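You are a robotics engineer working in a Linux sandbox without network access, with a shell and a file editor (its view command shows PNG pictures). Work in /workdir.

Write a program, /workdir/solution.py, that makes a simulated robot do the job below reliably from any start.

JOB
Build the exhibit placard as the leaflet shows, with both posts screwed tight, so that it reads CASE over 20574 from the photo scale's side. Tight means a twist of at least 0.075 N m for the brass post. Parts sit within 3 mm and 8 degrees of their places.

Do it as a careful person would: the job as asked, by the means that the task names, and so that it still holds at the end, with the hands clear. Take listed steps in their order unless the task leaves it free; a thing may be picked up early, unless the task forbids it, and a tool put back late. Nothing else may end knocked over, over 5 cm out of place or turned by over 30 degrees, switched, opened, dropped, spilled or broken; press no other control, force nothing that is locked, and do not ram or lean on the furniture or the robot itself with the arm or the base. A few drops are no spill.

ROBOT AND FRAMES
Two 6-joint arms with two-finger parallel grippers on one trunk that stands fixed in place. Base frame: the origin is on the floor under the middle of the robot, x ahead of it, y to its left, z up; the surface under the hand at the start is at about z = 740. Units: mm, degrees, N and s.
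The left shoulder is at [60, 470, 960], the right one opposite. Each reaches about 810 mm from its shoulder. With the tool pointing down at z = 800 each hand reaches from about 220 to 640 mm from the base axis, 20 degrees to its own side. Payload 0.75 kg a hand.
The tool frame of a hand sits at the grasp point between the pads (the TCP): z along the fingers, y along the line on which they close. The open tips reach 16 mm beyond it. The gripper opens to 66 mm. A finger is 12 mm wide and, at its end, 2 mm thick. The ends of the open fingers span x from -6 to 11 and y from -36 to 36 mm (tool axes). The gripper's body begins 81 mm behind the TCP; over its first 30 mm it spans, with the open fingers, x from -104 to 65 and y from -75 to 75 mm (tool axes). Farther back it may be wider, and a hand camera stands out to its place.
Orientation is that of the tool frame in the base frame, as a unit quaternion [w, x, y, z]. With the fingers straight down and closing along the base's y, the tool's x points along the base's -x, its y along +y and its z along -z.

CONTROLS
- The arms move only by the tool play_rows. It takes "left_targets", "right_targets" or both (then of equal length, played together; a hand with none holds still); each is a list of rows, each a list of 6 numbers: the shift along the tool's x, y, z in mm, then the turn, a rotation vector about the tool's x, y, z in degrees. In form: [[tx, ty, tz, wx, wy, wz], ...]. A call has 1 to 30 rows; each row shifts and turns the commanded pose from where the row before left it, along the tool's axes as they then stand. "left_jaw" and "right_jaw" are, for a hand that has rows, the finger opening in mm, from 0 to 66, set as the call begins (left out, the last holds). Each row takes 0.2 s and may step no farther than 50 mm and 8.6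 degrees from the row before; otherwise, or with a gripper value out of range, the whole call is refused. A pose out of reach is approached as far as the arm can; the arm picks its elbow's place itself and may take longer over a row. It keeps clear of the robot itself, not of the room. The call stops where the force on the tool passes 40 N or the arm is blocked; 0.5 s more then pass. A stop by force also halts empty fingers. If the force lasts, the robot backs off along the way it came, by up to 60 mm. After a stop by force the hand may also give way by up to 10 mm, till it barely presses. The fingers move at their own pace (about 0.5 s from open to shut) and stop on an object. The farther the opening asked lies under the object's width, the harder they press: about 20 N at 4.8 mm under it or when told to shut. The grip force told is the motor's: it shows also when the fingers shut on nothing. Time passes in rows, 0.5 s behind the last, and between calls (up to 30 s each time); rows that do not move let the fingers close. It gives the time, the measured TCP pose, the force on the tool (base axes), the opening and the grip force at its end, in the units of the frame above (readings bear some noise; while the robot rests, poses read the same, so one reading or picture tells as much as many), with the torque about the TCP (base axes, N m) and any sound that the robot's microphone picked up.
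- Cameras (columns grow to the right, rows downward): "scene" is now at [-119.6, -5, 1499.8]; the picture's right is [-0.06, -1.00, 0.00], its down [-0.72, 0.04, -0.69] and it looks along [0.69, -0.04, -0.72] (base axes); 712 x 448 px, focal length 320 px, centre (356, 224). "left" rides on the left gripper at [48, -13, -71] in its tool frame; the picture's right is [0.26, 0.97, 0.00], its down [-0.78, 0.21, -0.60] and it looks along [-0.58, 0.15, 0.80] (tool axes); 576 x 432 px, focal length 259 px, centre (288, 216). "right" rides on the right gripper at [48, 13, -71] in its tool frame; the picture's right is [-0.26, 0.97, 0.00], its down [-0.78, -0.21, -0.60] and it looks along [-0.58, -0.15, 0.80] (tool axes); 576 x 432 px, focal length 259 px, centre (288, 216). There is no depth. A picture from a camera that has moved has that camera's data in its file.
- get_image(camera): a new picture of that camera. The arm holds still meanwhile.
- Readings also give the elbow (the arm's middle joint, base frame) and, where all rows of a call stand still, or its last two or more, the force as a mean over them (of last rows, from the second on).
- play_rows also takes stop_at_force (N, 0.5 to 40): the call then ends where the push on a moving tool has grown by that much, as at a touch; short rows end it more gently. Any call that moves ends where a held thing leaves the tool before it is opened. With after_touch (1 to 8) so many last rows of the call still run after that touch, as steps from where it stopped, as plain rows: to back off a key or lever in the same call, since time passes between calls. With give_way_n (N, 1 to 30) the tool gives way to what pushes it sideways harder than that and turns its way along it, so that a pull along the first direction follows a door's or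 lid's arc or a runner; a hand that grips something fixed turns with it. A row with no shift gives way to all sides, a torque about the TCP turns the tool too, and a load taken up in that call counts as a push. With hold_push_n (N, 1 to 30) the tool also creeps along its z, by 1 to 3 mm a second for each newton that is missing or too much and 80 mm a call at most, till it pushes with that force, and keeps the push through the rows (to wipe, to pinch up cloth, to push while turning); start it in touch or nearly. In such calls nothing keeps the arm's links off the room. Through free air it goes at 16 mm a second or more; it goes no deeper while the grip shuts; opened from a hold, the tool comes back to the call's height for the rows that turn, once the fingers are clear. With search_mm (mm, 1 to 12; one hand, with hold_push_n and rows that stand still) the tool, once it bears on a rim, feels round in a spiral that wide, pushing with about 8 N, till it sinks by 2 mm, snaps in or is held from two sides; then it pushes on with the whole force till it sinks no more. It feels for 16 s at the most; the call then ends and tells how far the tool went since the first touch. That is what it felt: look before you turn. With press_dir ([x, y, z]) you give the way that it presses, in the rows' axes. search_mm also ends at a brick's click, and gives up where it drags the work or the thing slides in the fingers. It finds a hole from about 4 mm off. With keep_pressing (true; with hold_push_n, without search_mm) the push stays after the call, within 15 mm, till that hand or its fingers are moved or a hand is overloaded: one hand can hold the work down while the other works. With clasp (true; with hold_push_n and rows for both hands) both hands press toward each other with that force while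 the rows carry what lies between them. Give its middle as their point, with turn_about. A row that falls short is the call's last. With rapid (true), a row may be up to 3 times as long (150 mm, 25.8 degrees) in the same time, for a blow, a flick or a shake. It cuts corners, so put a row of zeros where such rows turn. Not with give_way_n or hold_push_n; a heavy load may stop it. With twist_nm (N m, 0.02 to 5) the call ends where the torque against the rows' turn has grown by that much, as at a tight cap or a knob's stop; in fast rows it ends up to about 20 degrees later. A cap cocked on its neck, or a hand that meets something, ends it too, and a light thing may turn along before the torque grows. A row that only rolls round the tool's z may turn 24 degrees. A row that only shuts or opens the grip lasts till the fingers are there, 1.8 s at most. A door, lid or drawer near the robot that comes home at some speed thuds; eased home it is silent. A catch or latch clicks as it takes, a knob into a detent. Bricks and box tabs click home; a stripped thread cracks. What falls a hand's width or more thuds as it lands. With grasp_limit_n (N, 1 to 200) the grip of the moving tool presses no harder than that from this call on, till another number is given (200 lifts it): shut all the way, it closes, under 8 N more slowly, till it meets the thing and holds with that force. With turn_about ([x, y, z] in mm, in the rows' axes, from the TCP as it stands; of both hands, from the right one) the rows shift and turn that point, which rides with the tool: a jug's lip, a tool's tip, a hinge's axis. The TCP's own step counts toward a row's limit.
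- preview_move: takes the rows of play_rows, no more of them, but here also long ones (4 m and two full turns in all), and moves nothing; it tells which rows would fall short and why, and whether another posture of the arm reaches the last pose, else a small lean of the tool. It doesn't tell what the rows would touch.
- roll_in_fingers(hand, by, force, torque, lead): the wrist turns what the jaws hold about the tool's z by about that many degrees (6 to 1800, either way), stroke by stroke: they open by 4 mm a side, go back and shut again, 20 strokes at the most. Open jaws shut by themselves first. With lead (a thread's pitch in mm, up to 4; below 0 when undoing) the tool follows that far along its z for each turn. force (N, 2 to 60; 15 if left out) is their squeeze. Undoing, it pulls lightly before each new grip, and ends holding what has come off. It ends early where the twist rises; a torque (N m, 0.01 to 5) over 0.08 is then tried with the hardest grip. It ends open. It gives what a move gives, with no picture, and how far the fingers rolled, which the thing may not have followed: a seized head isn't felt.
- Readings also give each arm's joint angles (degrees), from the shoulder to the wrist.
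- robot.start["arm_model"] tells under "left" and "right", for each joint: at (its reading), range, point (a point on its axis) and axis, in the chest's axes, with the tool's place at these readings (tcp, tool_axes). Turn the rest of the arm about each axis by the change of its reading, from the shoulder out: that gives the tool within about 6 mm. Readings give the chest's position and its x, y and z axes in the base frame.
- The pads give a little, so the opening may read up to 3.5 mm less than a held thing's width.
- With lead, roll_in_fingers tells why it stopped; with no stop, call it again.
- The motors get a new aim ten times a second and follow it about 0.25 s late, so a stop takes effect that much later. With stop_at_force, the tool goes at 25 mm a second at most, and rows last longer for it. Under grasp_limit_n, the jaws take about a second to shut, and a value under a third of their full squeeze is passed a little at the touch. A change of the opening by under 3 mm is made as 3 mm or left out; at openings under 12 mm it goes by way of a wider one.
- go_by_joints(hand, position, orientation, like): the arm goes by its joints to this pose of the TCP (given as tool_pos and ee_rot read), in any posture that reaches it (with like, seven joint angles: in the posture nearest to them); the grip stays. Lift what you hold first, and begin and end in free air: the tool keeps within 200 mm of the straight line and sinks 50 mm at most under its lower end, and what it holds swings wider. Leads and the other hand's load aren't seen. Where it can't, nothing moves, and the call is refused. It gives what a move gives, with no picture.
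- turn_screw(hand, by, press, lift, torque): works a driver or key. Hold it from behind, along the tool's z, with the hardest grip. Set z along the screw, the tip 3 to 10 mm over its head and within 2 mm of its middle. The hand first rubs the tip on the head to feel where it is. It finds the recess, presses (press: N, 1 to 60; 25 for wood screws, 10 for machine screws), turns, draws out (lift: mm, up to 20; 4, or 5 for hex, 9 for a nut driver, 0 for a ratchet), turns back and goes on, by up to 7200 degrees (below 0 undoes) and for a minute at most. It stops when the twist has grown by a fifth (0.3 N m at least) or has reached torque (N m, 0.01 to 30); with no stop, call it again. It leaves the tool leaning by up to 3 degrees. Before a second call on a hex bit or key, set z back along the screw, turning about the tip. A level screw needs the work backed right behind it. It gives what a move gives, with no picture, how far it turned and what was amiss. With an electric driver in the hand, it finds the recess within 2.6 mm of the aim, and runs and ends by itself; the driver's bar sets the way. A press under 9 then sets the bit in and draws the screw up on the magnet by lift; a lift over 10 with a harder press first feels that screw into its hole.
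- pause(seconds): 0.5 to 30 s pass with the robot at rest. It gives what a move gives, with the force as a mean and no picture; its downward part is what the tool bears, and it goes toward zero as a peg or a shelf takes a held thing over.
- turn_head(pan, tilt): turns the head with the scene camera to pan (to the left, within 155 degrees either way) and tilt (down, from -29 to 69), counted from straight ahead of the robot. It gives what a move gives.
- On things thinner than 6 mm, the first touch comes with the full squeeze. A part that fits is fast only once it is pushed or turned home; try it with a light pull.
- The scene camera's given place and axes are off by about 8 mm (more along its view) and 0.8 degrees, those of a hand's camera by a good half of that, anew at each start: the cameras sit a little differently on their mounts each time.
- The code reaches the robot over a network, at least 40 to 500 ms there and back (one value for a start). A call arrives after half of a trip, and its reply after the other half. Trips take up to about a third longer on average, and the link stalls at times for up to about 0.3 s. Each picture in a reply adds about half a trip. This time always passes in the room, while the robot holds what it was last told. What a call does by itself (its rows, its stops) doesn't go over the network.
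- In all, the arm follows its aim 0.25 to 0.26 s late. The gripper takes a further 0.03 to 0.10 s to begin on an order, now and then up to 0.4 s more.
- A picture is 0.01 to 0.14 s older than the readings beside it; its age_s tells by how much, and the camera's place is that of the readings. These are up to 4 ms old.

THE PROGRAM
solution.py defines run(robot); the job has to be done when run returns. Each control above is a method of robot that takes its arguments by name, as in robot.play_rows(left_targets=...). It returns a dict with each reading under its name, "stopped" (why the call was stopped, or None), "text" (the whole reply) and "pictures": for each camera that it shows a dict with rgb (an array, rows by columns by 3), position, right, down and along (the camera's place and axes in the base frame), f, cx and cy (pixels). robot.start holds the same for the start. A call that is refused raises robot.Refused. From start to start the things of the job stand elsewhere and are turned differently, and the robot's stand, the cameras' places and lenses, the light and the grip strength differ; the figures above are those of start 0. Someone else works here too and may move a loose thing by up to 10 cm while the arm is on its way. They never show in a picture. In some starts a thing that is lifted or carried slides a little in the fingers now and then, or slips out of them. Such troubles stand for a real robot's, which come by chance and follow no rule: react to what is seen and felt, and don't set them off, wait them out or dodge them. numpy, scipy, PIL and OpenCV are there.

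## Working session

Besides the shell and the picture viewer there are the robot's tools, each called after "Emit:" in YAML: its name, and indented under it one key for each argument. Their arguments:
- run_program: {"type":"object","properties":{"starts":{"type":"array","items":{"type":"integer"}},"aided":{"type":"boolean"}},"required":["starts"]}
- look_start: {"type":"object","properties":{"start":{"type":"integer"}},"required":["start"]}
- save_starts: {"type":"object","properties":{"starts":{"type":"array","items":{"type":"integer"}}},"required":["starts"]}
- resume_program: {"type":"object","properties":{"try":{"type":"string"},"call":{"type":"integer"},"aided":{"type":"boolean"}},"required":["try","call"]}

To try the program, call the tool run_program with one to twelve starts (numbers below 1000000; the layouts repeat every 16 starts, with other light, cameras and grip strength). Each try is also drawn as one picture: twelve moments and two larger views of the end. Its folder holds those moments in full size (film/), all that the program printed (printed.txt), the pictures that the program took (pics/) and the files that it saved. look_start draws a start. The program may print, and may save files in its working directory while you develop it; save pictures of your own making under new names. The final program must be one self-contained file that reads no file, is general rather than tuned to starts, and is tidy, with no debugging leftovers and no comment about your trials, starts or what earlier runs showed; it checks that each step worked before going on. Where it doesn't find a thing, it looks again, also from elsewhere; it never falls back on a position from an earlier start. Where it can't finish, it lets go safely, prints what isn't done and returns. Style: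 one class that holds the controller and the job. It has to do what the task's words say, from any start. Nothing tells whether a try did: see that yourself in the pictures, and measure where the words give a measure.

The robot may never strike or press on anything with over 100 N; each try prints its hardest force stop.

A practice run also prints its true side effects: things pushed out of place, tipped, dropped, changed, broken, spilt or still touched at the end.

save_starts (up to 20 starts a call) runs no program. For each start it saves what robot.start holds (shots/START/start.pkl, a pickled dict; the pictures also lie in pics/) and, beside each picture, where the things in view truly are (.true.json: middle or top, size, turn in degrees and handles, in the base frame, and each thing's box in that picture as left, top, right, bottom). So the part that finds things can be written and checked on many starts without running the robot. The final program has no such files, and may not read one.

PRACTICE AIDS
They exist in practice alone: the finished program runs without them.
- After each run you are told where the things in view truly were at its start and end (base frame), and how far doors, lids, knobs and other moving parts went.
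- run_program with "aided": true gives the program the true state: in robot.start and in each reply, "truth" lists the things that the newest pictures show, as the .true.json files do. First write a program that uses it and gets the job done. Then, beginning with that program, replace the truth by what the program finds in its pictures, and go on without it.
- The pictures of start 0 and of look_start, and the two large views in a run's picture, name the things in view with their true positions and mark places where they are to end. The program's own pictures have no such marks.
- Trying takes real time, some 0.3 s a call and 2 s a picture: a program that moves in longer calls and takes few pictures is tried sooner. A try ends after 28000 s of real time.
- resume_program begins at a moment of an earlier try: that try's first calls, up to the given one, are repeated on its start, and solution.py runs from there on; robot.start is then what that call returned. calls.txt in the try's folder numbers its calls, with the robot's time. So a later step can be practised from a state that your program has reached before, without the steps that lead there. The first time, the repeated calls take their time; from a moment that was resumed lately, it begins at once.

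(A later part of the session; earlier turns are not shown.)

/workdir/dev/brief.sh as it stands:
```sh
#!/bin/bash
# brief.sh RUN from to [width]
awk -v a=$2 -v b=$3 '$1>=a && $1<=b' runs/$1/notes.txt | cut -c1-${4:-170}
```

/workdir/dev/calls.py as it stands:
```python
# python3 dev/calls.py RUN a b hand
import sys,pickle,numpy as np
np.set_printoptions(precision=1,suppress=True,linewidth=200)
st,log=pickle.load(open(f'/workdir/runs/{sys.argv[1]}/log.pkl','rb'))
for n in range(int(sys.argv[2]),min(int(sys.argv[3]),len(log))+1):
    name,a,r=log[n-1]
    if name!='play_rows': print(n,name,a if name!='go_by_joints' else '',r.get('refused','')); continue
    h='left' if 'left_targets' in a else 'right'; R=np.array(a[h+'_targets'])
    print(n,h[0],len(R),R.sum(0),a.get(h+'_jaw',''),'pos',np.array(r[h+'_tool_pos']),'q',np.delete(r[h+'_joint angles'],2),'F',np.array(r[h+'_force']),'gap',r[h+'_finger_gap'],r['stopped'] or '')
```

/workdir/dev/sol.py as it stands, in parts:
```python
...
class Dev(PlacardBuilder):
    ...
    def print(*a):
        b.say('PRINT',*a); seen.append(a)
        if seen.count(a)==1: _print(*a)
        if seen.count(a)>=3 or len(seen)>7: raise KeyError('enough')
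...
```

```bash
cd /workdir && grep "WIND\|PRINT\|SCREWED" runs/025_start74/notes.txt | sed -n 1,60p | cut -c1-110; python3 dev/calls.py 025_start74 505 546 | cut -c1-200
```

```text
139 WIND left n 42 328 0.07 before [(-129.0, 760.0)] [([497.0, 85.0], -89.0)]
150 WIND left n 42 328 0.06 before [(-95.0, 759.0)] [([497.0, 85.0], -89.0)]
159 WIND left n 42 328 0.07 before [(-63.0, 758.0)] [([497.0, 85.0], -89.0)]
168 WIND left n 42 328 0.07 before [(-27.0, 757.0)] [([497.0, 85.0], -89.0)]
175 WIND left n 42 160 None before [(4.0, 756.0)] [([497.0, 85.0], -89.0)]
185 WIND left n 11 40 0.05 before [(-118.0, 756.0)] [([497.0, 85.0], -89.0)]
193 WIND left n 11 40 0.13 before [(-118.0, 756.0)] [([497.0, 85.0], -89.0)]
200 WIND left n 11 40 0.17 before [(-129.0, 756.0)] [([497.0, 85.0], -89.0)]
210 WIND left n 11 40 0.19 before [(-129.0, 756.0)] [([496.0, 85.0], -89.0)]
211 SCREWED 1472.0 0.120
260 WIND right n 12 88 0.07 before [(-58.0, 760.0)] [([496.0, 85.0], -88.0)]
267 WIND right n 12 88 0.06 before [(-146.0, 760.0)] [([496.0, 85.0], -88.0)]
274 WIND right n 12 88 0.09 before [(126.0, 760.0)] [([496.0, 85.0], -88.0)]
281 WIND right n 12 88 0.08 before [(37.0, 759.0)] [([496.0, 85.0], -88.0)]
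291 WIND right n 12 88 0.09 before [(-53.0, 759.0)] [([496.0, 85.0], -88.0)]
301 WIND right n 12 88 0.05 before [(-142.0, 759.0)] [([496.0, 85.0], -88.0)]
309 WIND right n 12 88 0.06 before [(127.0, 759.0)] [([497.0, 85.0], -88.0)]
319 WIND right n 12 88 0.04 before [(36.0, 758.0)] [([497.0, 85.0], -88.0)]
327 WIND right n 12 88 0.06 before [(-53.0, 758.0)] [([497.0, 85.0], -88.0)]
337 WIND right n 12 88 0.05 before [(-142.0, 758.0)] [([497.0, 85.0], -88.0)]
347 WIND right n 12 88 0.09 before [(127.0, 758.0)] [([497.0, 85.0], -88.0)]
354 WIND right n 12 88 0.12 before [(38.0, 757.0)] [([497.0, 85.0], -88.0)]
361 WIND right n 12 88 0.1 before [(-52.0, 757.0)] [([497.0, 85.0], -88.0)]
368 WIND right n 12 88 0.07 before [(-140.0, 757.0)] [([497.0, 85.0], -88.0)]
377 WIND right n 12 88 0.04 before [(131.0, 757.0)] [([497.0, 85.0], -88.0)]
387 WIND right n 12 88 0.11 before [(44.0, 756.0)] [([497.0, 85.0], -88.0)]
397 WIND right n 12 16 None before [(-38.0, 756.0)] [([497.0, 85.0], -88.0)]
407 WIND right n 11 40 0.06 before [(-47.0, 756.0)] [([497.0, 85.0], -88.0)]
415 WIND right n 11 40 0.11 before [(-47.0, 756.0)] [([497.0, 85.0], -88.0)]
426 WIND right n 11 40 0.04 before [(-57.0, 756.0)] [([497.0, 85.0], -88.0)]
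439 WIND right n 11 40 0.1 before [(-58.0, 756.0)] [([497.0, 85.0], -88.0)]
471 WIND right n 11 40 0.11 before [(-58.0, 756.0)] [([497.0, 85.0], -88.0)]
505 WIND right n 11 40 0.18 before [(-58.0, 756.0)] [([497.0, 83.0], -88.0)]
545 PRINT Setback: the fingers missed the post.
566 WIND right n 11 16 None before [(-57.0, 756.0)] [([499.0, 81.0], -87.0)]
576 WIND right n 11 40 0.08 before [(-58.0, 756.0)] [([499.0, 80.0], -88.0)]
583 WIND right n 11 40 0.12 before [(-58.0, 756.0)] [([499.0, 80.0], -88.0)]
594 WIND right n 11 40 0.18 before [(-58.0, 756.0)] [([499.0, 80.0], -88.0)]
626 WIND right n 11 40 0.09 before [(-58.0, 756.0)] [([499.0, 80.0], -87.0)]
639 WIND right n 11 40 0.08 before [(-58.0, 756.0)] [([499.0, 79.0], -88.0)]
652 WIND right n 11 40 0.1 before [(-58.0, 756.0)] [([498.0, 79.0], -88.0)]
662 WIND right n 11 40 0.1 before [(-59.0, 756.0)] [([495.0, 78.0], -89.0)]
675 WIND right n 11 16 None before [(-60.0, 756.0)] [([494.0, 77.0], -90.0)]
685 WIND right n 11 16 None before [(-60.0, 756.0)] [([495.0, 77.0], -90.0)]
695 WIND right n 11 80 0.13 before [(-60.0, 756.0)] [([495.0, 77.0], -90.0)]
704 WIND right n 11 16 None before [(-60.0, 756.0)] [([495.0, 77.0], -90.0)]
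714 WIND right n 11 40 0.02 before [(-60.0, 756.0)] [([495.0, 77.0], -90.0)]
722 WIND right n 11 40 0.18 before [(-60.0, 756.0)] [([495.0, 77.0], -90.0)]
729 WIND right n 11 40 0.11 before [(-60.0, 756.0)] [([495.0, 77.0], -90.0)]
739 WIND right n 11 40 0.18 before [(-60.0, 756.0)] [([495.0, 77.0], -90.0)]
740 SCREWED 1738.0 0.160
1228 PRINT Setback: the title is caught on something.
1232 PRINT Setback: the left arm was stopped on its way.
1236 PRINT Setback: the left arm was stopped on its way.
1237 PRINT Setback: the title has slipped out.
1305 PRINT Setback: the title can't be found.
1353 PRINT Setback: the base can't be found.
1415 PRINT Setback: the base can't be found.
505 r 12 [ 12.4  -1.4  17.6  -9.1   2.  -38.1]  pos [526.9 -42.4 828.4] q [ 40.   64.9  27.1   7.9  77.8 -50.5] F [-8.5 -6.7  0.2] gap 29.9 
506 get_image {'camera': 'right'} 
507 r 4 [ -2.8   0.1 -15.8   0.8  -0.9   0.3]  pos [524.6 -44.1 828. ] q [ 40.   62.6  31.8   8.1  75.1 -50.8] F [10.   8.7 -1.4] gap 29.9 
508 r 3 [13.8  5.5 26.  -2.1  2.5  1.1]  pos [521.9 -50.1 814.9] q [ 39.9  63.8  31.5   7.7  76.2 -50.2] F [-7.5 -5.6  0.7] gap 29.9 
509 r 2 [ -7.1  -5.  -21.5   1.6  -1.4  -0.9]  pos [524.4 -49.9 821.5] q [ 39.7  63.9  30.1   7.8  77.1 -50.3] F [-0.7 -1.4 -2.9] gap 29.9 
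510 r 2 [-7.   1.6 -1.8  0.6 -0.7 -0.7]  pos [527.4 -47.6 824.3] q [ 39.7  63.9  29.7   7.8  76.5 -50.4] F [ 5.2  3.3 -1.5] gap 29.9 
511 r 2 [-1.7  0.3 -2.   0.1 -0.1 -0.1]  pos [527.2 -46.2 826.3] q [ 39.8  63.8  29.7   7.7  76.4 -50.4] F [ 9.2  7.1 -1.8] gap 29.9 
512 r 3 [ 0.1 -0.  -0.1  0.   0.  -0. ]  pos [527.1 -46.4 828.1] q [ 39.8  63.   30.9   7.7  75.7 -50.5] F [ 9.2  7.4 -0.4] gap 29.9 
513 r 3 [10.6  7.6 25.3 -2.2  1.9  0.3]  pos [524.4 -48.5 820.1] q [ 39.9  63.8  30.8   7.6  76.2 -50.5] F [-0.3  0.4  1.6] gap 29.9 
514 r 2 [ -7.   -8.2 -17.1   1.8  -1.6   0.2]  pos [527.9 -45.6 825.6] q [ 39.9  63.8  29.7   7.7  76.  -50.5] F [3.6 3.3 0.3] gap 29.9 
515 r 4 [0. 0. 0. 0. 0. 0.] 0.0 pos [523.  -41.6 826.8] q [ 40.3  64.1  29.    7.9  77.  -50.4] F [-9.1 -6.9  0. ] gap 7.6 
516 r 3 [0. 0. 0. 0. 0. 0.] 30.0 pos [525.4 -42.2 829.8] q [ 40.2  64.1  28.4   7.8  77.1 -50.4] F [-5.8 -5.  -0.4] gap 29.6 
517 get_image {'camera': 'right'} 
518 r 4 [ 3.9  0.5 -3.1 -0.3  0.1  0.1]  pos [524.7 -47.9 821.2] q [ 39.8  63.2  31.8   8.   75.4 -51.1] F [ 9.1  8.  -2.2] gap 29.6 
519 r 2 [ 9.4  5.5 20.4 -1.7  1.8  1. ]  pos [522.3 -50.5 815. ] q [ 39.8  64.   31.3   7.9  76.4 -50.5] F [-6.1 -4.6  2.1] gap 29.6 
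520 r 2 [ -9.   -6.3 -23.6   2.1  -1.7  -0.3]  pos [526.3 -48.2 822.6] q [ 39.8  63.8  30.3   7.7  76.3 -50.3] F [ 7.6  7.1 -2.1] gap 29.6 
521 r 2 [-5.   2.6 -1.7  0.2 -0.3 -1.2]  pos [526.7 -47.6 824.5] q [ 39.8  63.6  30.3   7.7  76.3 -50.2] F [ 7.3  5.6 -1.6] gap 29.6 
522 r 2 [-0.2 -0.3  0.   0.1 -0.1 -0.3]  pos [526.8 -47.5 824.8] q [ 39.8  63.6  30.3   7.7  76.2 -50.7] F [ 6.9  4.5 -2. ] gap 29.6 
523 r 3 [-0.   0.  -0.1  0.  -0.  -0. ]  pos [528.  -47.7 826. ] q [ 39.8  63.2  30.9   7.3  75.6 -50.7] F [11.   8.  -1.5] gap 29.6 
524 r 3 [ 8.1  7.8 22.4 -2.3  1.4  0.4]  pos [524.7 -48.2 819.5] q [ 39.8  64.   30.4   7.7  76.4 -50.7] F [-4.9 -4.4  1.4] gap 29.6 
525 r 2 [ -8.5 -10.2 -20.2   2.3  -1.8   0. ]  pos [527.1 -45.3 823.9] q [ 39.8  64.2  29.3   7.9  76.4 -50.8] F [-1.  -0.3 -1.6] gap 29.6 
526 r 4 [0. 0. 0. 0. 0. 0.] 0.0 pos [524.4 -42.8 824.2] q [ 40.2  64.2  29.3   8.   76.5 -50.8] F [0.2 1.5 0.4] gap 8.0 
527 r 3 [0. 0. 0. 0. 0. 0.] 30.0 pos [525.1 -42.3 825.5] q [ 40.1  64.2  29.1   8.   76.5 -50.9] F [-1.9 -1.   0.2] gap 30.0 
528 get_image {'camera': 'right'} 
529 r 3 [ 4.5 -0.8 -3.6 -0.1  0.2  0.2]  pos [526.3 -46.2 826.2] q [ 39.8  62.8  31.7   8.   75.  -51. ] F [10.   8.1 -1.6] gap 30.0 
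530 r 3 [12.6  7.3 26.1 -2.4  2.2  0.4]  pos [523.9 -49.9 816.5] q [ 39.7  63.6  31.7   8.   75.7 -51.3] F [0.9 1.4 1.6] gap 30.0 
531 r 2 [ 1.2  0.6  0.9 -0.2  0.3  0.6]  pos [522.8 -52.4 813.6] q [ 39.7  64.   31.4   7.7  76.4 -50.7] F [-7.9 -7.   1.7] gap 30.0 
532 r 2 [ -7.9  -2.6 -13.2   1.2  -1.1  -0.6]  pos [526.9 -48.9 823.7] q [ 39.7  64.1  29.3   7.7  77.2 -50.7] F [1.1 1.2 0.5] gap 30.0 
533 r 4 [0. 0. 0. 0. 0. 0.] 0.0 pos [524.7 -47.9 823.3] q [ 39.8  64.2  29.3   7.8  77.4 -50.7] F [-3.6 -2.4  0.4] gap 11.1 
534 r 3 [0. 0. 0. 0. 0. 0.] 30.0 pos [524.9 -48.4 823.8] q [ 39.8  64.2  29.1   7.7  77.6 -50.7] F [-6.7 -4.9  0.6] gap 30.1 
535 get_image {'camera': 'right'} 
536 r 3 [-0.7 -3.4 -8.4  0.7 -0.6 -0.4]  pos [525.4 -48.8 819.1] q [ 39.8  63.8  30.8   7.7  76.  -51.1] F [ 9.6  8.2 -2.9] gap 30.1 
537 r 2 [ 8.6  4.9 19.2 -1.7  1.4  0.3]  pos [525.9 -51.  817.7] q [ 39.6  63.9  30.9   7.7  76.2 -51.3] F [1.1 0.9 1.7] gap 30.1 
538 r 2 [-4.2  3.5  0.4 -0.  -0.1  0.2]  pos [524.9 -52.1 814.2] q [ 39.6  64.6  30.2   7.6  76.9 -50.7] F [-5.7 -5.4  0.6] gap 30.1 
539 r 2 [-10.7  -5.3 -24.7   2.   -2.   -1. ]  pos [527.2 -49.5 822.1] q [ 39.6  63.9  30.2   7.8  76.4 -50.8] F [ 5.2  5.5 -2.4] gap 30.1 
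540 r 2 [ 6.7  5.4 19.7 -1.5  1.2  0.2]  pos [526.8 -49.  820.1] q [ 39.6  63.8  30.7   7.8  75.8 -51.2] F [1.5 0.6 1.4] gap 30.1 
541 r 2 [ 1.4  2.   1.7 -0.5  0.4  0.6]  pos [523.9 -49.9 818.3] q [ 39.7  64.   30.7   7.9  76.6 -51. ] F [-7.3 -6.2  1.6] gap 30.1 
542 r 2 [ 2.8 -4.4 -0.8  0.3 -0.2  0.5]  pos [525.2 -49.1 813.7] q [ 39.7  64.6  30.3   7.9  76.1 -50.8] F [5.5 4.8 3.9] gap 30.1 
543 r 2 [ -9.6  -4.7 -15.7   1.7  -1.4  -0.7]  pos [527.5 -47.  821. ] q [ 39.7  64.5  29.3   7.9  76.4 -50.8] F [-1.2 -0.3 -2.2] gap 30.1 
544 r 4 [0. 0. 0. 0. 0. 0.] 0.0 pos [525.1 -42.7 822.9] q [ 40.   64.5  28.9   8.2  76.5 -50.8] F [-6.9 -4.4 -0.5] gap 7.8 
545 r 3 [0. 0. 0. 0. 0. 0.] 30.0 pos [526.9 -42.5 825.1] q [ 40.   64.4  28.6   8.   76.4 -50.8] F [ 7.4  6.4 -0.4] gap 29.8 
546 r 3 [0. 0. 0. 0. 0. 0.] 41.8 pos [526.6 -42.8 827.4] q [ 40.   64.5  28.1   8.   77.1 -50.8] F [-3.5 -1.9 -0.9] gap 41.8 
```

```bash
cd /workdir && python3 dev/cmdq.py 025_start74 505 546 right | cut -c1-200
```

```text
505 [ 39.9  64.1  29.7   7.4  76.2 -50.8] [ 0.08  0.85 -2.59  0.47  1.6   0.29] 0.0 sag [1.53 0.52]
507 [ 39.9  60.9  33.1   7.6  74.7 -50.6] [ 0.09  1.73 -1.33  0.51  0.36 -0.19] 0.0 sag [1.52 0.52]
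508 [ 39.7  63.6  32.8   7.2  75.6 -49.9] [ 0.18  0.19 -1.29  0.54  0.61 -0.3 ] 0.0 sag [1.52 0.52]
509 [ 39.7  61.6  32.6   7.1  75.6 -50.5] [ 0.03  2.27 -2.52  0.68  1.46  0.24] 0.0 sag [1.53 0.52]
510 [ 40.2  61.4  32.6   7.2  74.9 -50.7] [-0.52  2.48 -2.86  0.64  1.57  0.28] 0.0 sag [1.53 0.52]
511 [ 40.3  61.2  32.5   7.2  74.9 -50.7] [-0.54  2.58 -2.83  0.55  1.46  0.27] 0.0 sag [1.53 0.52]
512 [ 40.3  61.2  32.5   7.1  75.  -50.7] [-0.54  1.77 -1.61  0.57  0.75  0.17] 0.0 sag [1.53 0.52]
513 [ 40.3  63.7  32.5   7.1  75.5 -50.7] [-0.44  0.09 -1.7   0.48  0.73  0.19] 0.0 sag [1.53 0.52]
514 [ 40.1  62.8  31.1   7.2  75.4 -50.5] [-0.22  1.01 -1.37  0.51  0.62 -0.03] 0.0 sag [1.53 0.52]
515 [ 40.1  62.8  31.1   7.2  75.4 -50.5] [ 0.18  1.31 -2.07  0.71  1.62  0.07] 0.0 sag [1.53 0.52]
516 [ 40.1  62.8  31.1   7.2  75.4 -50.5] [ 0.08  1.31 -2.67  0.61  1.72  0.07] 0.0 sag [1.53 0.52]
518 [ 39.8  61.5  33.2   7.4  74.9 -50.8] [-0.01  1.69 -1.39  0.63  0.52 -0.32] 0.0 sag [1.52 0.52]
519 [ 39.8  63.6  33.    7.1  75.5 -50. ] [-0.01  0.39 -1.7   0.83  0.95 -0.52] 0.0 sag [1.52 0.52]
520 [ 39.8  61.4  32.9   7.   75.  -49.9] [-0.    2.4  -2.58  0.72  1.27 -0.35] 0.0 sag [1.53 0.52]
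521 [ 40.3  61.2  32.8   7.   74.9 -50.7] [-0.49  2.38 -2.49  0.73  1.41  0.47] 0.0 sag [1.53 0.52]
522 [ 40.3  61.2  32.8   7.   74.8 -51. ] [-0.48  2.38 -2.49  0.74  1.41  0.3 ] 0.0 sag [1.53 0.52]
523 [ 40.3  61.2  32.8   7.   74.8 -51. ] [-0.48  1.98 -1.89  0.34  0.81  0.32] 0.0 sag [1.53 0.52]
524 [ 40.3  63.4  32.8   7.4  75.3 -51. ] [-0.49  0.58 -2.37  0.26  1.13  0.33] 0.0 sag [1.53 0.52]
525 [ 40.1  62.5  30.7   7.3  75.3 -50.8] [-0.27  1.66 -1.37  0.59  1.1   0.  ] 0.0 sag [1.53 0.52]
526 [ 40.1  62.5  30.7   7.3  75.3 -50.8] [ 0.13  1.66 -1.37  0.69  1.2   0.  ] 0.0 sag [1.53 0.52]
527 [ 40.1  62.5  30.7   7.3  75.3 -50.8] [ 0.03  1.66 -1.57  0.69  1.2  -0.1 ] 0.0 sag [1.53 0.52]
529 [ 39.7  61.3  32.7   7.3  74.8 -51. ] [ 0.11  1.54 -1.    0.69  0.22  0.04] 0.0 sag [1.52 0.52]
530 [ 39.6  63.9  32.5   7.2  75.6 -51.1] [ 0.12 -0.31 -0.82  0.83  0.09 -0.25] 0.0 sag [1.52 0.52]
531 [ 39.6  64.   32.5   7.   75.9 -50.5] [ 0.12  0.01 -1.14  0.68  0.55 -0.24] 0.0 sag [1.52 0.52]
532 [ 39.8  63.1  31.7   7.1  75.9 -50.6] [-0.1   1.   -2.41  0.61  1.3  -0.05] 0.0 sag [1.53 0.52]
533 [ 39.8  63.1  31.7   7.1  75.9 -50.6] [ 0.    1.1  -2.41  0.71  1.5  -0.05] 0.0 sag [1.53 0.52]
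534 [ 39.8  63.1  31.7   7.1  75.9 -50.6] [ 0.    1.1  -2.61  0.61  1.7  -0.05] 0.0 sag [1.53 0.52]
536 [ 39.6  62.1  32.2   7.1  75.6 -51.2] [ 0.25  1.71 -1.39  0.6   0.44  0.11] 0.0 sag [1.53 0.52]
537 [ 39.4  64.   32.1   7.1  76.  -51.2] [ 0.15 -0.12 -1.2   0.6   0.24 -0.08] 0.0 sag [1.53 0.52]
538 [ 40.   64.   32.1   7.1  75.9 -50.5] [-0.36  0.58 -1.86  0.5   0.98 -0.21] 0.0 sag [1.53 0.52]
539 [ 40.   61.7  32.    7.3  75.4 -51.1] [-0.43  2.25 -1.84  0.47  0.97  0.34] 0.0 sag [1.53 0.52]
540 [ 40.1  63.6  32.    7.3  75.5 -51.1] [-0.52  0.21 -1.3   0.46  0.34 -0.09] 0.0 sag [1.53 0.52]
541 [ 40.1  63.8  32.    7.3  76.  -50.5] [-0.45  0.24 -1.29  0.55  0.64 -0.53] 0.0 sag [1.53 0.52]
542 [ 39.7  63.8  32.    7.4  75.6 -50.5] [ 0.02  0.84 -1.67  0.52  0.46 -0.31] 0.0 sag [1.53 0.52]
543 [ 39.9  62.9  30.6   7.3  75.6 -50.7] [-0.2   1.6  -1.29  0.61  0.78 -0.13] 0.0 sag [1.53 0.52]
544 [ 39.9  62.9  30.6   7.3  75.6 -50.7] [ 0.1   1.6  -1.69  0.91  0.88 -0.13] 0.0 sag [1.53 0.52]
545 [ 39.9  62.9  30.6   7.3  75.6 -50.7] [ 0.1   1.5  -1.99  0.71  0.78 -0.13] 0.0 sag [1.53 0.52]
546 [ 39.9  62.9  30.6   7.3  75.6 -50.7] [ 0.1   1.6  -2.49  0.71  1.48 -0.13] 0.0 sag [1.53 0.52]
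```

```bash
cd /workdir && python3 dev/cmdq.py 025_start74 372 428 right | cut -c1-100 | sed 's/0.0 sag.*//' ; python3 dev/calls.py 025_start74 388 428 | awk '{print}' | sed 's/\[[^]]*\]//' | sed 's/q \[[^]]*\]//' | cut -c1-110 | grep -v get_image
```

```text
372 [ 40.1  62.1  28.1   8.1  80.2 -49.7] [-0.31  0.22  1.74 -0.21 -0.64  0.22] 
373 [ 39.9  61.2  28.5   8.   80.2 -49.5] [-0.09  1.14  1.   -0.15 -0.39  0.  ] 
374 [ 39.9  61.2  28.5   8.   80.2 -49.5] [-0.09  1.14  1.   -0.15 -0.39  0.  ] 
375 [ 46.1  61.3  29.7 -11.5  78.9  47.1] [-0.44  0.82  0.13  0.28  0.49 -0.55] 
376 [ 46.1  61.3  29.7 -11.5  78.9  47.1] [-0.44  1.02  0.43  0.28  0.29 -0.45] 
377 [ 39.7  62.2  27.7   8.   80.6 -49.7] [ 0.33  0.5   1.16 -0.35 -0.33  0.21] 
379 [ 39.7  60.1  29.    8.   80.1 -49.7] [ 0.31  1.96  1.26 -0.16 -0.64 -0.09] 
380 [ 39.6  62.1  28.2   8.   80.5 -49. ] [ 0.34  0.31  1.45 -0.18 -0.39 -0.38] 
381 [ 39.5  60.1  29.2   8.   80.1 -49. ] [ 0.29  1.9   1.34 -0.19 -0.49 -0.2 ] 
382 [ 40.   62.2  28.1   8.   80.  -49.7] [-0.19  0.34  1.42 -0.1  -0.34  0.  ] 
383 [ 39.8  61.3  28.5   7.9  80.2 -49.5] [ 0.04  1.42  0.65 -0.24  0.14 -0.17] 
384 [ 39.8  61.3  28.5   7.9  80.2 -49.5] [ 0.04  1.42  0.45 -0.24  0.24 -0.17] 
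385 [ 46.   61.3  29.8 -11.7  79.1  46.9] [-0.23  0.79  0.42  0.39  0.16 -0.56] 
386 [ 46.   61.3  29.8 -11.7  79.1  46.9] [-0.13  0.79  1.02  0.09 -0.04  0.04] 
387 [ 39.6  61.9  28.2   7.9  80.4 -49.5] [ 0.2   0.45  1.46 -0.21 -0.51  0.12] 
389 [ 40.   60.1  28.2   7.8  80.5 -49.4] [-0.24  2.32  0.59 -0.23  0.24  0.05] 
390 [ 40.1  59.9  29.9   7.9  79.7 -49.4] [-0.27  1.67  1.65 -0.25 -1.13 -0.06] 
391 [ 40.1  62.4  28.    7.9  80.6 -49.5] [-0.17  0.04  2.03 -0.22 -0.82 -0.04] 
392 [ 40.1  60.4  28.    7.9  80.6 -49.5] [-0.17  2.06  1.03 -0.32 -0.24 -0.04] 
393 [ 39.8  61.4  28.3   7.8  80.8 -49.2] [ 0.05  1.12  0.5  -0.19  0.24 -0.16] 
394 [ 39.8  61.4  28.3   7.8  80.8 -49.2] [-0.05  0.82  1.2  -0.09 -0.56 -0.26] 
395 stop
396 [ 40.6  58.5  36.7   5.2  74.5 -35.2] [-0.03 -0.03 -0.14 -0.12  0.12 -0.09] 
397 [ 39.6  62.1  28.6   8.   80.3 -49.5] [ 0.07 -0.76  0.72  0.36 -0.37 -0.02] 
399 [ 40.3  63.9  30.9   8.   76.7 -49.7] [-0.52 -0.96  0.31  0.7  -0.45 -0.14] 
400 [ 40.6  64.4  30.9   7.4  77.  -49.7] [-0.34 -0.5  -0.29  0.57 -0.03 -0.11] 
401 [ 40.1  64.4  31.4   7.3  76.5 -49.7] [ 0.25 -0.5  -0.56  0.58  0.31 -0.12] 
402 [ 39.9  64.4  31.6   7.4  76.3 -49.7] [ 0.27 -0.1  -0.85  0.55  0.53 -0.21] 
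403 [ 40.2  63.5  31.1   7.4  76.5 -49.5] [-0.05  0.7  -0.67  0.45  0.58 -0.21] 
404 [ 40.2  63.5  31.1   7.4  76.5 -49.5] [-0.05  0.7  -0.67  0.45  0.58 -0.21] 
405 [42.8 56.9 42.6 -1.2 66.5 -5.5] [-0.55  1.23 -0.36  0.58  0.15 -0.79] 
406 [42.8 56.9 42.6 -1.2 66.5 -5.5] [-0.45  1.13 -0.26  0.48  0.05 -0.69] 
407 [ 39.9  64.3  30.9   7.5  76.4 -49.5] [ 0.11 -0.72  0.83  0.51 -0.47 -0.16] 
409 [ 40.3  64.2  31.1   7.3  76.2 -49.5] [-0.33 -0.29 -0.12  0.71  0.03 -0.29] 
410 [ 40.4  64.3  31.9   7.2  76.3 -49.5] [-0.41 -0.53 -0.11  0.71 -0.27 -0.38] 
411 [ 40.2  63.2  31.6   7.3  76.  -49.3] [-0.18  0.71 -0.77  0.47  0.67 -0.57] 
412 [ 40.2  63.2  31.6   7.3  76.  -49.3] [-0.08  0.71 -0.97  0.47  0.87 -0.37] 
413 [42.9 56.9 42.2 -1.5 66.6 -5.3] [-0.43  1.24  0.11  0.87 -0.33 -1.09] 
414 [42.9 56.9 42.2 -1.5 66.6 -5.3] [-0.33  1.14  0.11  0.77  0.07 -0.79] 
415 [ 40.   64.4  30.4   7.3  76.6 -49.4] [ 0.27  0.09 -0.83  0.26  0.5  -0.03] 
417 [ 40.   62.6  31.2   7.3  76.4 -49.5] [ 0.19  1.9  -1.89  0.49  0.93  0.  ] 
418 [ 39.9  62.3  31.7   7.3  75.9 -49.8] [ 0.19  2.21 -2.91  0.49  1.89  0.29] 
419 [ 39.9  62.   31.7   7.3  75.2 -50.1] [ 0.14  1.94 -1.7   0.49  0.85  0.09] 
420 [ 40.4  64.   31.7   7.3  75.7 -50.1] [-0.35 -0.22 -0.79  0.48  0.37 -0.09] 
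421 [ 40.4  64.3  31.7   7.3  76.  -49.4] [-0.38  0.29 -1.38  0.48  0.59 -0.33] 
422 [ 40.2  63.4  30.5   7.2  75.9 -49.6] [-0.16  1.18 -0.45  0.58  0.46 -0.14] 
423 [ 40.2  63.4  30.5   7.2  75.9 -49.6] [ 0.04  1.08 -0.25  0.58  0.36 -0.14] 
424 [43.  56.9 42.4 -1.5 65.2 -5.7] [-0.48  1.79 -0.44  0.92  0.75 -0.74] 
425 [43.  56.9 42.4 -1.5 65.2 -5.7] [-0.48  1.49 -0.44  0.62  0.35 -0.54] 
426 [ 40.   64.   30.8   7.3  76.  -49.9] [ 0.23 -0.37 -0.03  0.4   0.    0.11] 
428 [ 39.9  64.2  30.4   7.2  76.1 -50.1] [ 0.17  0.42 -1.41  0.49  0.87  0.31] 
389 r 2   pos [520.9 -51.6 843.9]  F [ 0.3 -0.3 -2. ] gap 30.2 
390 r 2   pos [519.5 -52.4 837.9]  F [10.1  8.8 -1. ] gap 30.2 
391 r 2   pos [519.1 -52.4 837.7]  F [-8.  -6.4  0.1] gap 30.2 
392 r 2   pos [520.5 -51.5 841.7]  F [ 5.2  4.8 -1.8] gap 30.2 
393 r 2   pos [519.2 -52.3 842.3]  F [-6.4 -5.3 -0.3] gap 30.2 
394 r 4  0.0 pos [520.5 -52.4 842.2]  F [7.2 5.1 3.8] gap 11.2 
395 r 11   pos [520.1 -52.1 842.5]  F [-7.2 -5.9 -3.1] gap 11.2 stopped in row 3 (right hand): the torque grew
396 r 3  30.0 pos [520.6 -52.5 843.6]  F [ 0.1 -0.4  0.3] gap 30.2 
397 r 4   pos [522.  -48.5 853.7]  F [-8.5 -6.  -1. ] gap 30.2 
399 r 6   pos [523.5 -46.2 827.2]  F [0.5 1.1 3. ] gap 30.2 
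400 r 3   pos [518.9 -45.8 819.5]  F [-3.3 -2.4  1. ] gap 30.2 
401 r 2   pos [519.2 -46.3 818.5]  F [-0.2  1.   1. ] gap 30.2 
402 r 2   pos [519.3 -47.7 814.3]  F [-1.4 -0.7  0.8] gap 30.2 
403 r 2   pos [519.9 -47.2 817.7]  F [-0.8  0.  -0.1] gap 30.2 
404 r 4  30.0 pos [520.  -47.2 817.9]  F [-0.4 -0.2  0.1] gap 30.2 
405 r 10   pos [524.4 -49.3 820.4]  F [ 9.6  8.3 -1.3] gap 30.2 
406 r 3  30.0 pos [524.  -48.9 820.4]  F [ 6.9  6.5 -1.9] gap 30.2 
407 r 12   pos [521.  -47.3 817.3]  F [-8.6 -6.8  1.2] gap 30.2 
409 r 2   pos [521.7 -47.  817.7]  F [-8.7 -6.3  0.7] gap 30.2 
410 r 2   pos [519.9 -48.6 813.7]  F [1.1 1.6 1.4] gap 30.2 
411 r 2   pos [521.3 -47.9 818. ]  F [-5.  -2.9 -0.5] gap 30.2 
412 r 4  0.0 pos [520.7 -47.9 818.6]  F [-5.5 -5.  -0.1] gap 15.2 
413 r 10   pos [523.7 -47.4 819.6]  F [ 9.3  6.8 -0.5] gap 15.2 
414 r 3  30.0 pos [522.8 -48.4 820. ]  F [ 0.8  0.2 -1.6] gap 30.2 
415 r 12   pos [521.8 -45.4 818.8]  F [-9.6 -6.5  0.2] gap 30.2 
417 r 2   pos [521.8 -45.1 820.2]  F [ 2.4  2.6 -1.1] gap 30.2 
418 r 2   pos [522.2 -45.4 822.6]  F [ 2.3  2.2 -1.5] gap 30.2 
419 r 2   pos [525.5 -44.5 823.4]  F [10.1  9.7 -1.5] gap 30.2 
420 r 2   pos [522.6 -46.5 818.6]  F [-5.6 -3.1  1.4] gap 30.2 
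421 r 2   pos [521.6 -47.2 814.2]  F [2.1 0.2 1. ] gap 30.2 
422 r 2   pos [522.8 -46.6 814.7]  F [-0.4 -1.4 -2.3] gap 30.2 
423 r 4  0.0 pos [521.8 -45.7 814.7]  F [ 5.7  4.7 -0.6] gap 15.2 
424 r 10   pos [524.9 -47.5 815.5]  F [ 3.5  2.4 -3.8] gap 15.2 
425 r 3  30.0 pos [526.5 -46.1 818.7]  F [ 5.   3.9 -2.1] gap 30.2 
426 r 12   pos [523.2 -45.  822.2]  F [-7.2 -7.   0.4] gap 30.2 
428 r 3   pos [524.2 -44.3 821.5]  F [-8.7 -7.1  0.4] gap 30.2 
```

```bash
cd /workdir && echo 64a; dev/brief.sh 025_start64 316 332 200 | grep -v "track s"; echo 64b; dev/brief.sh 025_start64 940 952 220| grep -v "track s"; echo 66; dev/brief.sh 025_start66 362 371 200| grep -v "track s"; echo 67; dev/brief.sh 025_start67 508 516 200| grep -v "track s"; echo 75; dev/brief.sh 025_start75 790 803 220| grep -v "track s"
```

```text
64a
316    track l base 0 True  0.83 n385 s3 [ 0.2  0.2  0.2 -0.1  0.1 -0.1] 0.83 n387 s1 [ 0.3  0.3  0.1 -0.1  0.1 -0.1]
316    track l post 7 True  0.83 n92 s3 [-1.  -5.2  6.4  5.4 -0.6  0. ] 0.83 n92 s2 [-1.1 -5.4  6.7  5.6 -0.6 -0. ]
317    track r base 0 True  0.84 n79 s1 [-0.4 -0.   0.2  0.   0.  -0. ] 0.79 n71 s5 [-1.2 -3.6 -1.1  0.1  0.3  0.2]
317    track r post 7 True  0.81 n68 s4 [-0.7 -0.9 -1.9  6.3 -5.  -0. ] 0.85 n72 s3 [-0.5 -0.8 -1.9  6.5 -5.2 -0. ]
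317    truth [448.0, -159.0, 830.0] yaw -105.0 tilt 1 [764.0, 896.0] est [ 451.1  -159.25  828.06] -111 0
317 PECK post 1.9 aim [0. 0.] hover [-1.33  0.11  8.69] seen [-0.62 -0.14  1.9  -0.07  0.    0.  ] F [-1.9 -2.4  7.7]
320 >> confirm ('post', 7) t=702
321    track r post 7 False  0.13 n15 s11 [ 1.1 -1.7  2.1  8.1 -2.3 -0. ]
324    track l base 0 True  1.00 n459 s3 [-0.4 -1.5 -0.6 -0.5  0.2 -0.3]
324    track l post 7 False  0.12 n13 s6 [ -4.    2.2   4.5 -11.4  -1.    0. ]
328    track r base 0 True  0.91 n394 s2 [ 0.5  0.4 -1.8 -0.2 -0.1 -0.2]
328    track r post 7 False  0.19 n22 s4 [ -1.3   5.3  -2.  -10.    3.8   0. ]
328 PRINT Setback: the post isn't in its place.
328 >> recover t=729
328 >> survey t=729
330 ADOPT s post 7 True [ 534. -117.  749.] 103 91  [0.3  0.77] share 0.82
332    track r post 7 False  0.82 n95 s1 [-2.1 -4.5 -3.7 -1.1 -1.2 -0. ]
332    track r post 7 True  0.81 n96 s3 [  9.   10.2 -10.7  -5.2   7.2   0.2]
332 ADOPT r post 7 True [ 530. -127.  764.] -115 76 TUMBLED [0.14 0.69 0.81] share 0.81
64b
941    track l letter 9 True  0.98 n88 s1 [-0.2  1.1 -0.4  0.1 -0.1 -0.1]
943    track l letter 9 True  0.97 n87 s1 [-0.1  0.1 -0.7  0.  -0.  -0.1]
948    track l letter 9 True  0.98 n50 s1 [ 0.2  0.1  1.5 -0.   0.6  0.6]
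948 >> set_down t=1992
950    <play_rows> heard: thud | stopped in row 15 (left hand): the held thing left the tool; the commanded pose is now the measured one
950 PRINT Setback: the left arm was stopped on its way.
950 >> recover t=2001
950 >> survey t=2001
66
363 >> confirm ('number', 15) t=892
364    track l number 15 True  0.98 n57 s0 [ 0.3 -0.4  0.3  0.3 -0.6  0.3]
364    truth [468.0, 160.0, 777.0] yaw -91.0 tilt 0 [752.0, 802.0] est [466.16 154.44 777.12] -92 0
364 PUT number [-0.13  0.59  0.07  0.21 -0.16  0.31]
364 >> put ('number', 16) t=892
364 PLAN number 16 right w 12 pad [ 0.  0. 43.] lean -20 off 13 take 3.3 give inf station [297. -21. 740.] -64 0
364 >> pick ('number', 16) t=892
368    track r number 16 True  0.50 n16 s5 [-0.1 -3.5  1.3 -0.3 -0.1 -0.1] 0.66 n21 s2 [-10.1  -3.8  -0.4  -0.    0.1  -0.4]
370    track r number 16 False  0.44 n14 s2 [ 0.3  0.6 -0.9 -0.1  0.   0.1] 0.69 n22 s4 [-14.    0.8  -0.5   0.    0.    0.2]
370 PRINT Setback: the number is not where it was.
370 >> recover t=910
67
509 >> confirm ('number', 12) t=1038
510    track r number 12 True  1.00 n58 s0 [ 0.1 -0.4  0.2 -0.7  0.   0.1]
510    truth [458.0, -73.0, 777.0] yaw -88.0 tilt 0 [752.0, 802.0] est [458.77 -70.69 777.02] -88 0
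510 PUT number [-0.26  0.58 -0.07 -0.43 -0.01  0.08]
510 >> put ('number', 16) t=1038
510 PLAN number 16 left w 12 pad [ 0.  0. 38.] lean -40 off 0 take 1.5 give inf station [269.  37. 740.] 8 0
510 >> pick ('number', 16) t=1038
513    track l number 16 True  0.91 n61 s1 [ 0.  -0.7  1.1 -0.3  0.1 -0.2]
515    track l number 16 False  0.45 n25 s1 [-0.3 -0.1 -1.   0.1 -0.   0.1] 0.55 n37 s0 [3.3 0.2 0.  0.  0.  0.9]
515 PRINT Setback: the number is not where it was.
515 >> recover t=1053
75
792    track r scale 4 True  0.99 n199 s1 [ 0.4  0.2 -0.4 -0.   0.3 -0.1]
794    track r scale 4 True  1.00 n195 s0 [ 0.2  0.   0.2 -0.1  0.  -0. ]
798    track r scale 4 True  1.00 n176 s1 [ 0.4  0.3 -0.3  0.1 -0.3 -0. ]
801    <play_rows> heard: thud | stopped in row 10 (right hand): the held thing left the tool; the commanded pose is now the measured one
801 PRINT Setback: the right arm was stopped on its way.
801 >> recover t=1585
801 >> survey t=1585
```

```bash
cd /workdir && for d in runs/02[1-5]_start*; do grep -B1 "PECK post" $d/notes.txt 2>/dev/null | grep -v "^--" | paste - - | grep truth | sed -E 's/.*tilt ([0-9]+) \[([0-9.]+), .*seen \[ *([-0-9.]+) +([-0-9.]+) +([-0-9.]+) .*/\2 \5 \1/' | sed "s|\$| $(basename $d)|"; done > /tmp/pp.txt; python3 - <<'EOF'
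import collections,numpy as np
D=collections.defaultdict(list)
for l in open('/tmp/pp.txt'):
    try: a,b,t,r=l.split(); D[float(a)].append(float(b))
    except Exception as e: print(l[:100])
for k in sorted(D): print(k,len(D[k]),np.round(sorted(D[k]),1).tolist())
EOF
```

```text
760.0 98 [-2.6, -2.6, -2.4, -2.3, -2.2, -2.2, -2.2, -2.2, -2.1, -2.1, -2.0, -2.0, -2.0, -1.9, -1.9, -1.9, -1.9, -1.9, -1.9, -1.9, -1.8, -1.8, -1.8, -1.8, -1.8, -1.8, -1.8, -1.7, -1.7, -1.7, -1.7, -1.6, -1.6, -1.6, -1.6, -1.6, -1.5, -1.5, -1.5, -1.5, -1.5, -1.5, -1.5, -1.4, -1.4, -1.4, -1.4, -1.4, -1.4, -1.4, -1.4, -1.4, -1.4, -1.4, -1.3, -1.3, -1.3, -1.3, -1.3, -1.3, -1.3, -1.3, -1.3, -1.3, -1.3, -1.2, -1.2, -1.2, -1.2, -1.2, -1.2, -1.1, -1.1, -1.1, -1.1, -1.1, -1.1, -1.1, -1.0, -1.0, -0.9, -0.9, -0.8, -0.6, -0.6, -0.3, -0.1, -0.1, -0.0, 0.1, 0.3, 0.3, 0.3, 0.4, 0.4, 0.6, 0.6, 0.8]
763.0 45 [1.1, 2.2, 3.1, 3.2, 3.2, 3.3, 3.3, 3.3, 3.4, 3.4, 3.4, 3.5, 3.5, 3.5, 3.5, 3.5, 3.5, 3.6, 3.6, 3.6, 3.6, 3.6, 3.6, 3.6, 3.6, 3.7, 3.7, 3.7, 3.7, 3.8, 3.8, 3.8, 3.8, 3.8, 3.8, 3.8, 3.8, 3.9, 3.9, 3.9, 3.9, 3.9, 4.0, 4.0, 4.0]
764.0 59 [1.9, 2.0, 2.0, 2.0, 2.0, 2.1, 2.1, 2.3, 2.4, 2.4, 2.4, 2.4, 2.5, 2.6, 2.6, 2.6, 2.6, 2.7, 2.7, 2.7, 2.7, 2.8, 2.8, 2.9, 3.1, 3.1, 3.3, 3.4, 3.4, 3.5, 3.5, 3.6, 3.7, 3.8, 3.9, 3.9, 3.9, 3.9, 3.9, 3.9, 4.0, 4.0, 4.0, 4.0, 4.0, 4.2, 4.2, 4.2, 4.2, 4.3, 4.4, 4.4, 4.5, 4.5, 4.6, 4.7, 5.0, 5.4, 5.4]
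765.0 1 [4.2]
768.0 1 [7.6]
```

```bash
cd /workdir && dev/brief.sh 025_start64 296 317 200; python3 dev/show.py 025_start64 306-317 2 1; python3 dev/calls.py 025_start64 306 320 | cut -c1-190
```

```text
296    track r post 7 True  0.86 n69 s6 [-1.2 -3.5 -0.1  2.1 -3.3  0.2] 0.86 n69 s4 [-1.2 -3.6 -0.1  2.1 -3.4  0.2]
299    track r base 0 True  0.78 n97 s3 [-0.7 -2.4  0.9 -0.5  0.1  0.2] 0.78 n97 s2 [-0.7 -2.6  0.7 -0.5  0.   0.3]
299    track r post 7 True  0.88 n71 s2 [-0.2 -0.3 -0.6  5.9 -4.7  0. ] 0.88 n71 s2 [-0.2 -0.4 -0.7  6.1 -4.8 -0. ]
304    track l base 0 True  0.85 n400 s9 [-3.4 -0.9 -2.8 -0.7  0.5  0.1] 0.85 n401 s7 [-3.5 -0.9 -2.8 -0.8  0.4  0.1]
304    track l post 7 True  0.84 n92 s9 [-2.3 -5.1  5.2  6.2 -1.4  0.2] 0.84 n92 s2 [-2.4 -5.4  5.7  6.4 -1.4 -0. ]
305    track r base 0 True  0.83 n93 s3 [-0.6  0.5  0.2 -0.  -0.1 -0.3] 0.80 n89 s2 [-0.7 -1.  -0.1 -0.3 -0.1  0.4]
305    track r post 7 True  0.81 n66 s2 [-0.  -0.1 -0.3  4.8 -3.6 -0. ] 0.82 n65 s0 [ 0.2  0.3  0.7  4.  -2.8 -0. ]
307    track l base 0 True  0.83 n394 s2 [ 0.2 -0.   0.1 -0.2  0.1 -0.1] 0.84 n396 s1 [ 0.3  0.   0.  -0.2  0.1 -0.1]
307    track l post 7 True  0.86 n95 s3 [-0.6 -4.7  6.   5.2 -0.7  0. ] 0.86 n95 s2 [-0.6 -4.8  6.4  5.6 -0.8 -0. ]
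308    track r base 0 True  0.92 n113 s3 [-0.8  0.5 -0.1  0.1  0.  -0.1]
308    track r post 7 True  0.84 n69 s2 [-0.3 -0.4 -1.   5.2 -4.2 -0. ] 0.84 n69 s2 [-0.3 -0.5 -1.2  5.5 -4.4 -0. ]
316    track l base 0 True  0.83 n385 s3 [ 0.2  0.2  0.2 -0.1  0.1 -0.1] 0.83 n387 s1 [ 0.3  0.3  0.1 -0.1  0.1 -0.1]
316    track l post 7 True  0.83 n92 s3 [-1.  -5.2  6.4  5.4 -0.6  0. ] 0.83 n92 s2 [-1.1 -5.4  6.7  5.6 -0.6 -0. ]
317    track r base 0 True  0.84 n79 s1 [-0.4 -0.   0.2  0.   0.  -0. ] 0.79 n71 s5 [-1.2 -3.6 -1.1  0.1  0.3  0.2]
317    track r post 7 True  0.81 n68 s4 [-0.7 -0.9 -1.9  6.3 -5.  -0. ] 0.85 n72 s3 [-0.5 -0.8 -1.9  6.5 -5.2 -0. ]
317    truth [448.0, -159.0, 830.0] yaw -105.0 tilt 1 [764.0, 896.0] est [ 451.1  -159.25  828.06] -111 0
317 PECK post 1.9 aim [0. 0.] hover [-1.33  0.11  8.69] seen [-0.62 -0.14  1.9  -0.07  0.    0.  ] F [-1.9 -2.4  7.7]
[307, 308, 316, 317]
306 r 2 [ -2.4   2.8 -10.4   0.6  -1.3   0.1]  pos [ 448.7 -164.   819.5] q [  28.4   41.8   76.9   26.8   69.8 -115.1] F [ 6.5  4.7 -3.8] gap 15.2 
307 get_image {'camera': 'left'} 
308 get_image {'camera': 'right'} 
309 r 2 [ 3.7  3.1 19.9 -1.1 -0.3  0.3]  pos [ 449.5 -163.7  813.5] q [  28.3   42.2   77.5   27.1   68.3 -115.5] F [0.9 0.7 0.2] gap 15.2 
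310 r 2 [-2.2 -4.1 -3.4  0.4  0.  -0.5]  pos [ 448.4 -164.2  812.2] q [  28.4   42.4   77.4   27.    68.7 -115.5] F [-5.5 -3.3 -0.3] gap 15.2 
311 r 2 [ -5.9  -5.2 -13.2   1.7   0.6  -0.8]  pos [ 449.3 -162.8  814.2] q [  28.4   42.2   77.4   27.    68.5 -115.6] F [ 1.5  0.2 -4.2] gap 15.2 
312 r 2 [-0.3 -0.2  0.1  0.   0.   0.6]  pos [ 448.7 -161.8  814.6] q [  28.6   42.2   77.3   27.    68.5 -115.4] F [ 0.2 -1.  -5.2] gap 15.2 
313 r 3 [11.4 10.  17.4 -2.1 -0.5  1.1]  pos [ 448.6 -162.4  810.2] q [  28.6   42.6   77.4   27.    68.2 -115.3] F [-1.4 -0.3 -1. ] gap 15.2 
314 r 3 [ 2.   0.2  3.6 -0.1  0.1 -0.1]  pos [ 447.8 -162.8  808.2] q [  28.6   42.9   77.4   27.    68.2 -115.5] F [-0.5 -0.6  4.3] gap 15.2 
315 r 3 [ 1.3 -0.1  3.6  0.  -0.1  0. ]  pos [ 448.2 -162.5  808.1] q [  28.5   42.9   77.4   27.2   68.  -115.7] F [-1.9 -2.4  7.7] gap 15.2 
316 get_image {'camera': 'left'} 
317 get_image {'camera': 'right'} 
318 r 2 [ -7.2  -4.1 -11.8   0.8   0.2  -0.4]  pos [ 448.1 -162.7  808.1] q [  28.5   42.9   77.4   27.3   68.1 -115.7] F [-1.1 -1.3 -1.1] gap 15.2 
319 r 4 [0. 0. 0. 0. 0. 0.] 28.0 pos [ 447.9 -162.8  808.4] q [  28.5   42.9   77.4   27.3   68.2 -115.7] F [-0.5 -1.1 -0.1] gap 28.2 
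320 r 8 [  1.6  -2.1 -59.4   0.9   0.4   0.2]  pos [ 462.5 -179.9  855. ] q [  26.    39.2   74.4   25.8   74.9 -114.4] F [ 1.4  1.2 -3.1] gap 28.2 
```

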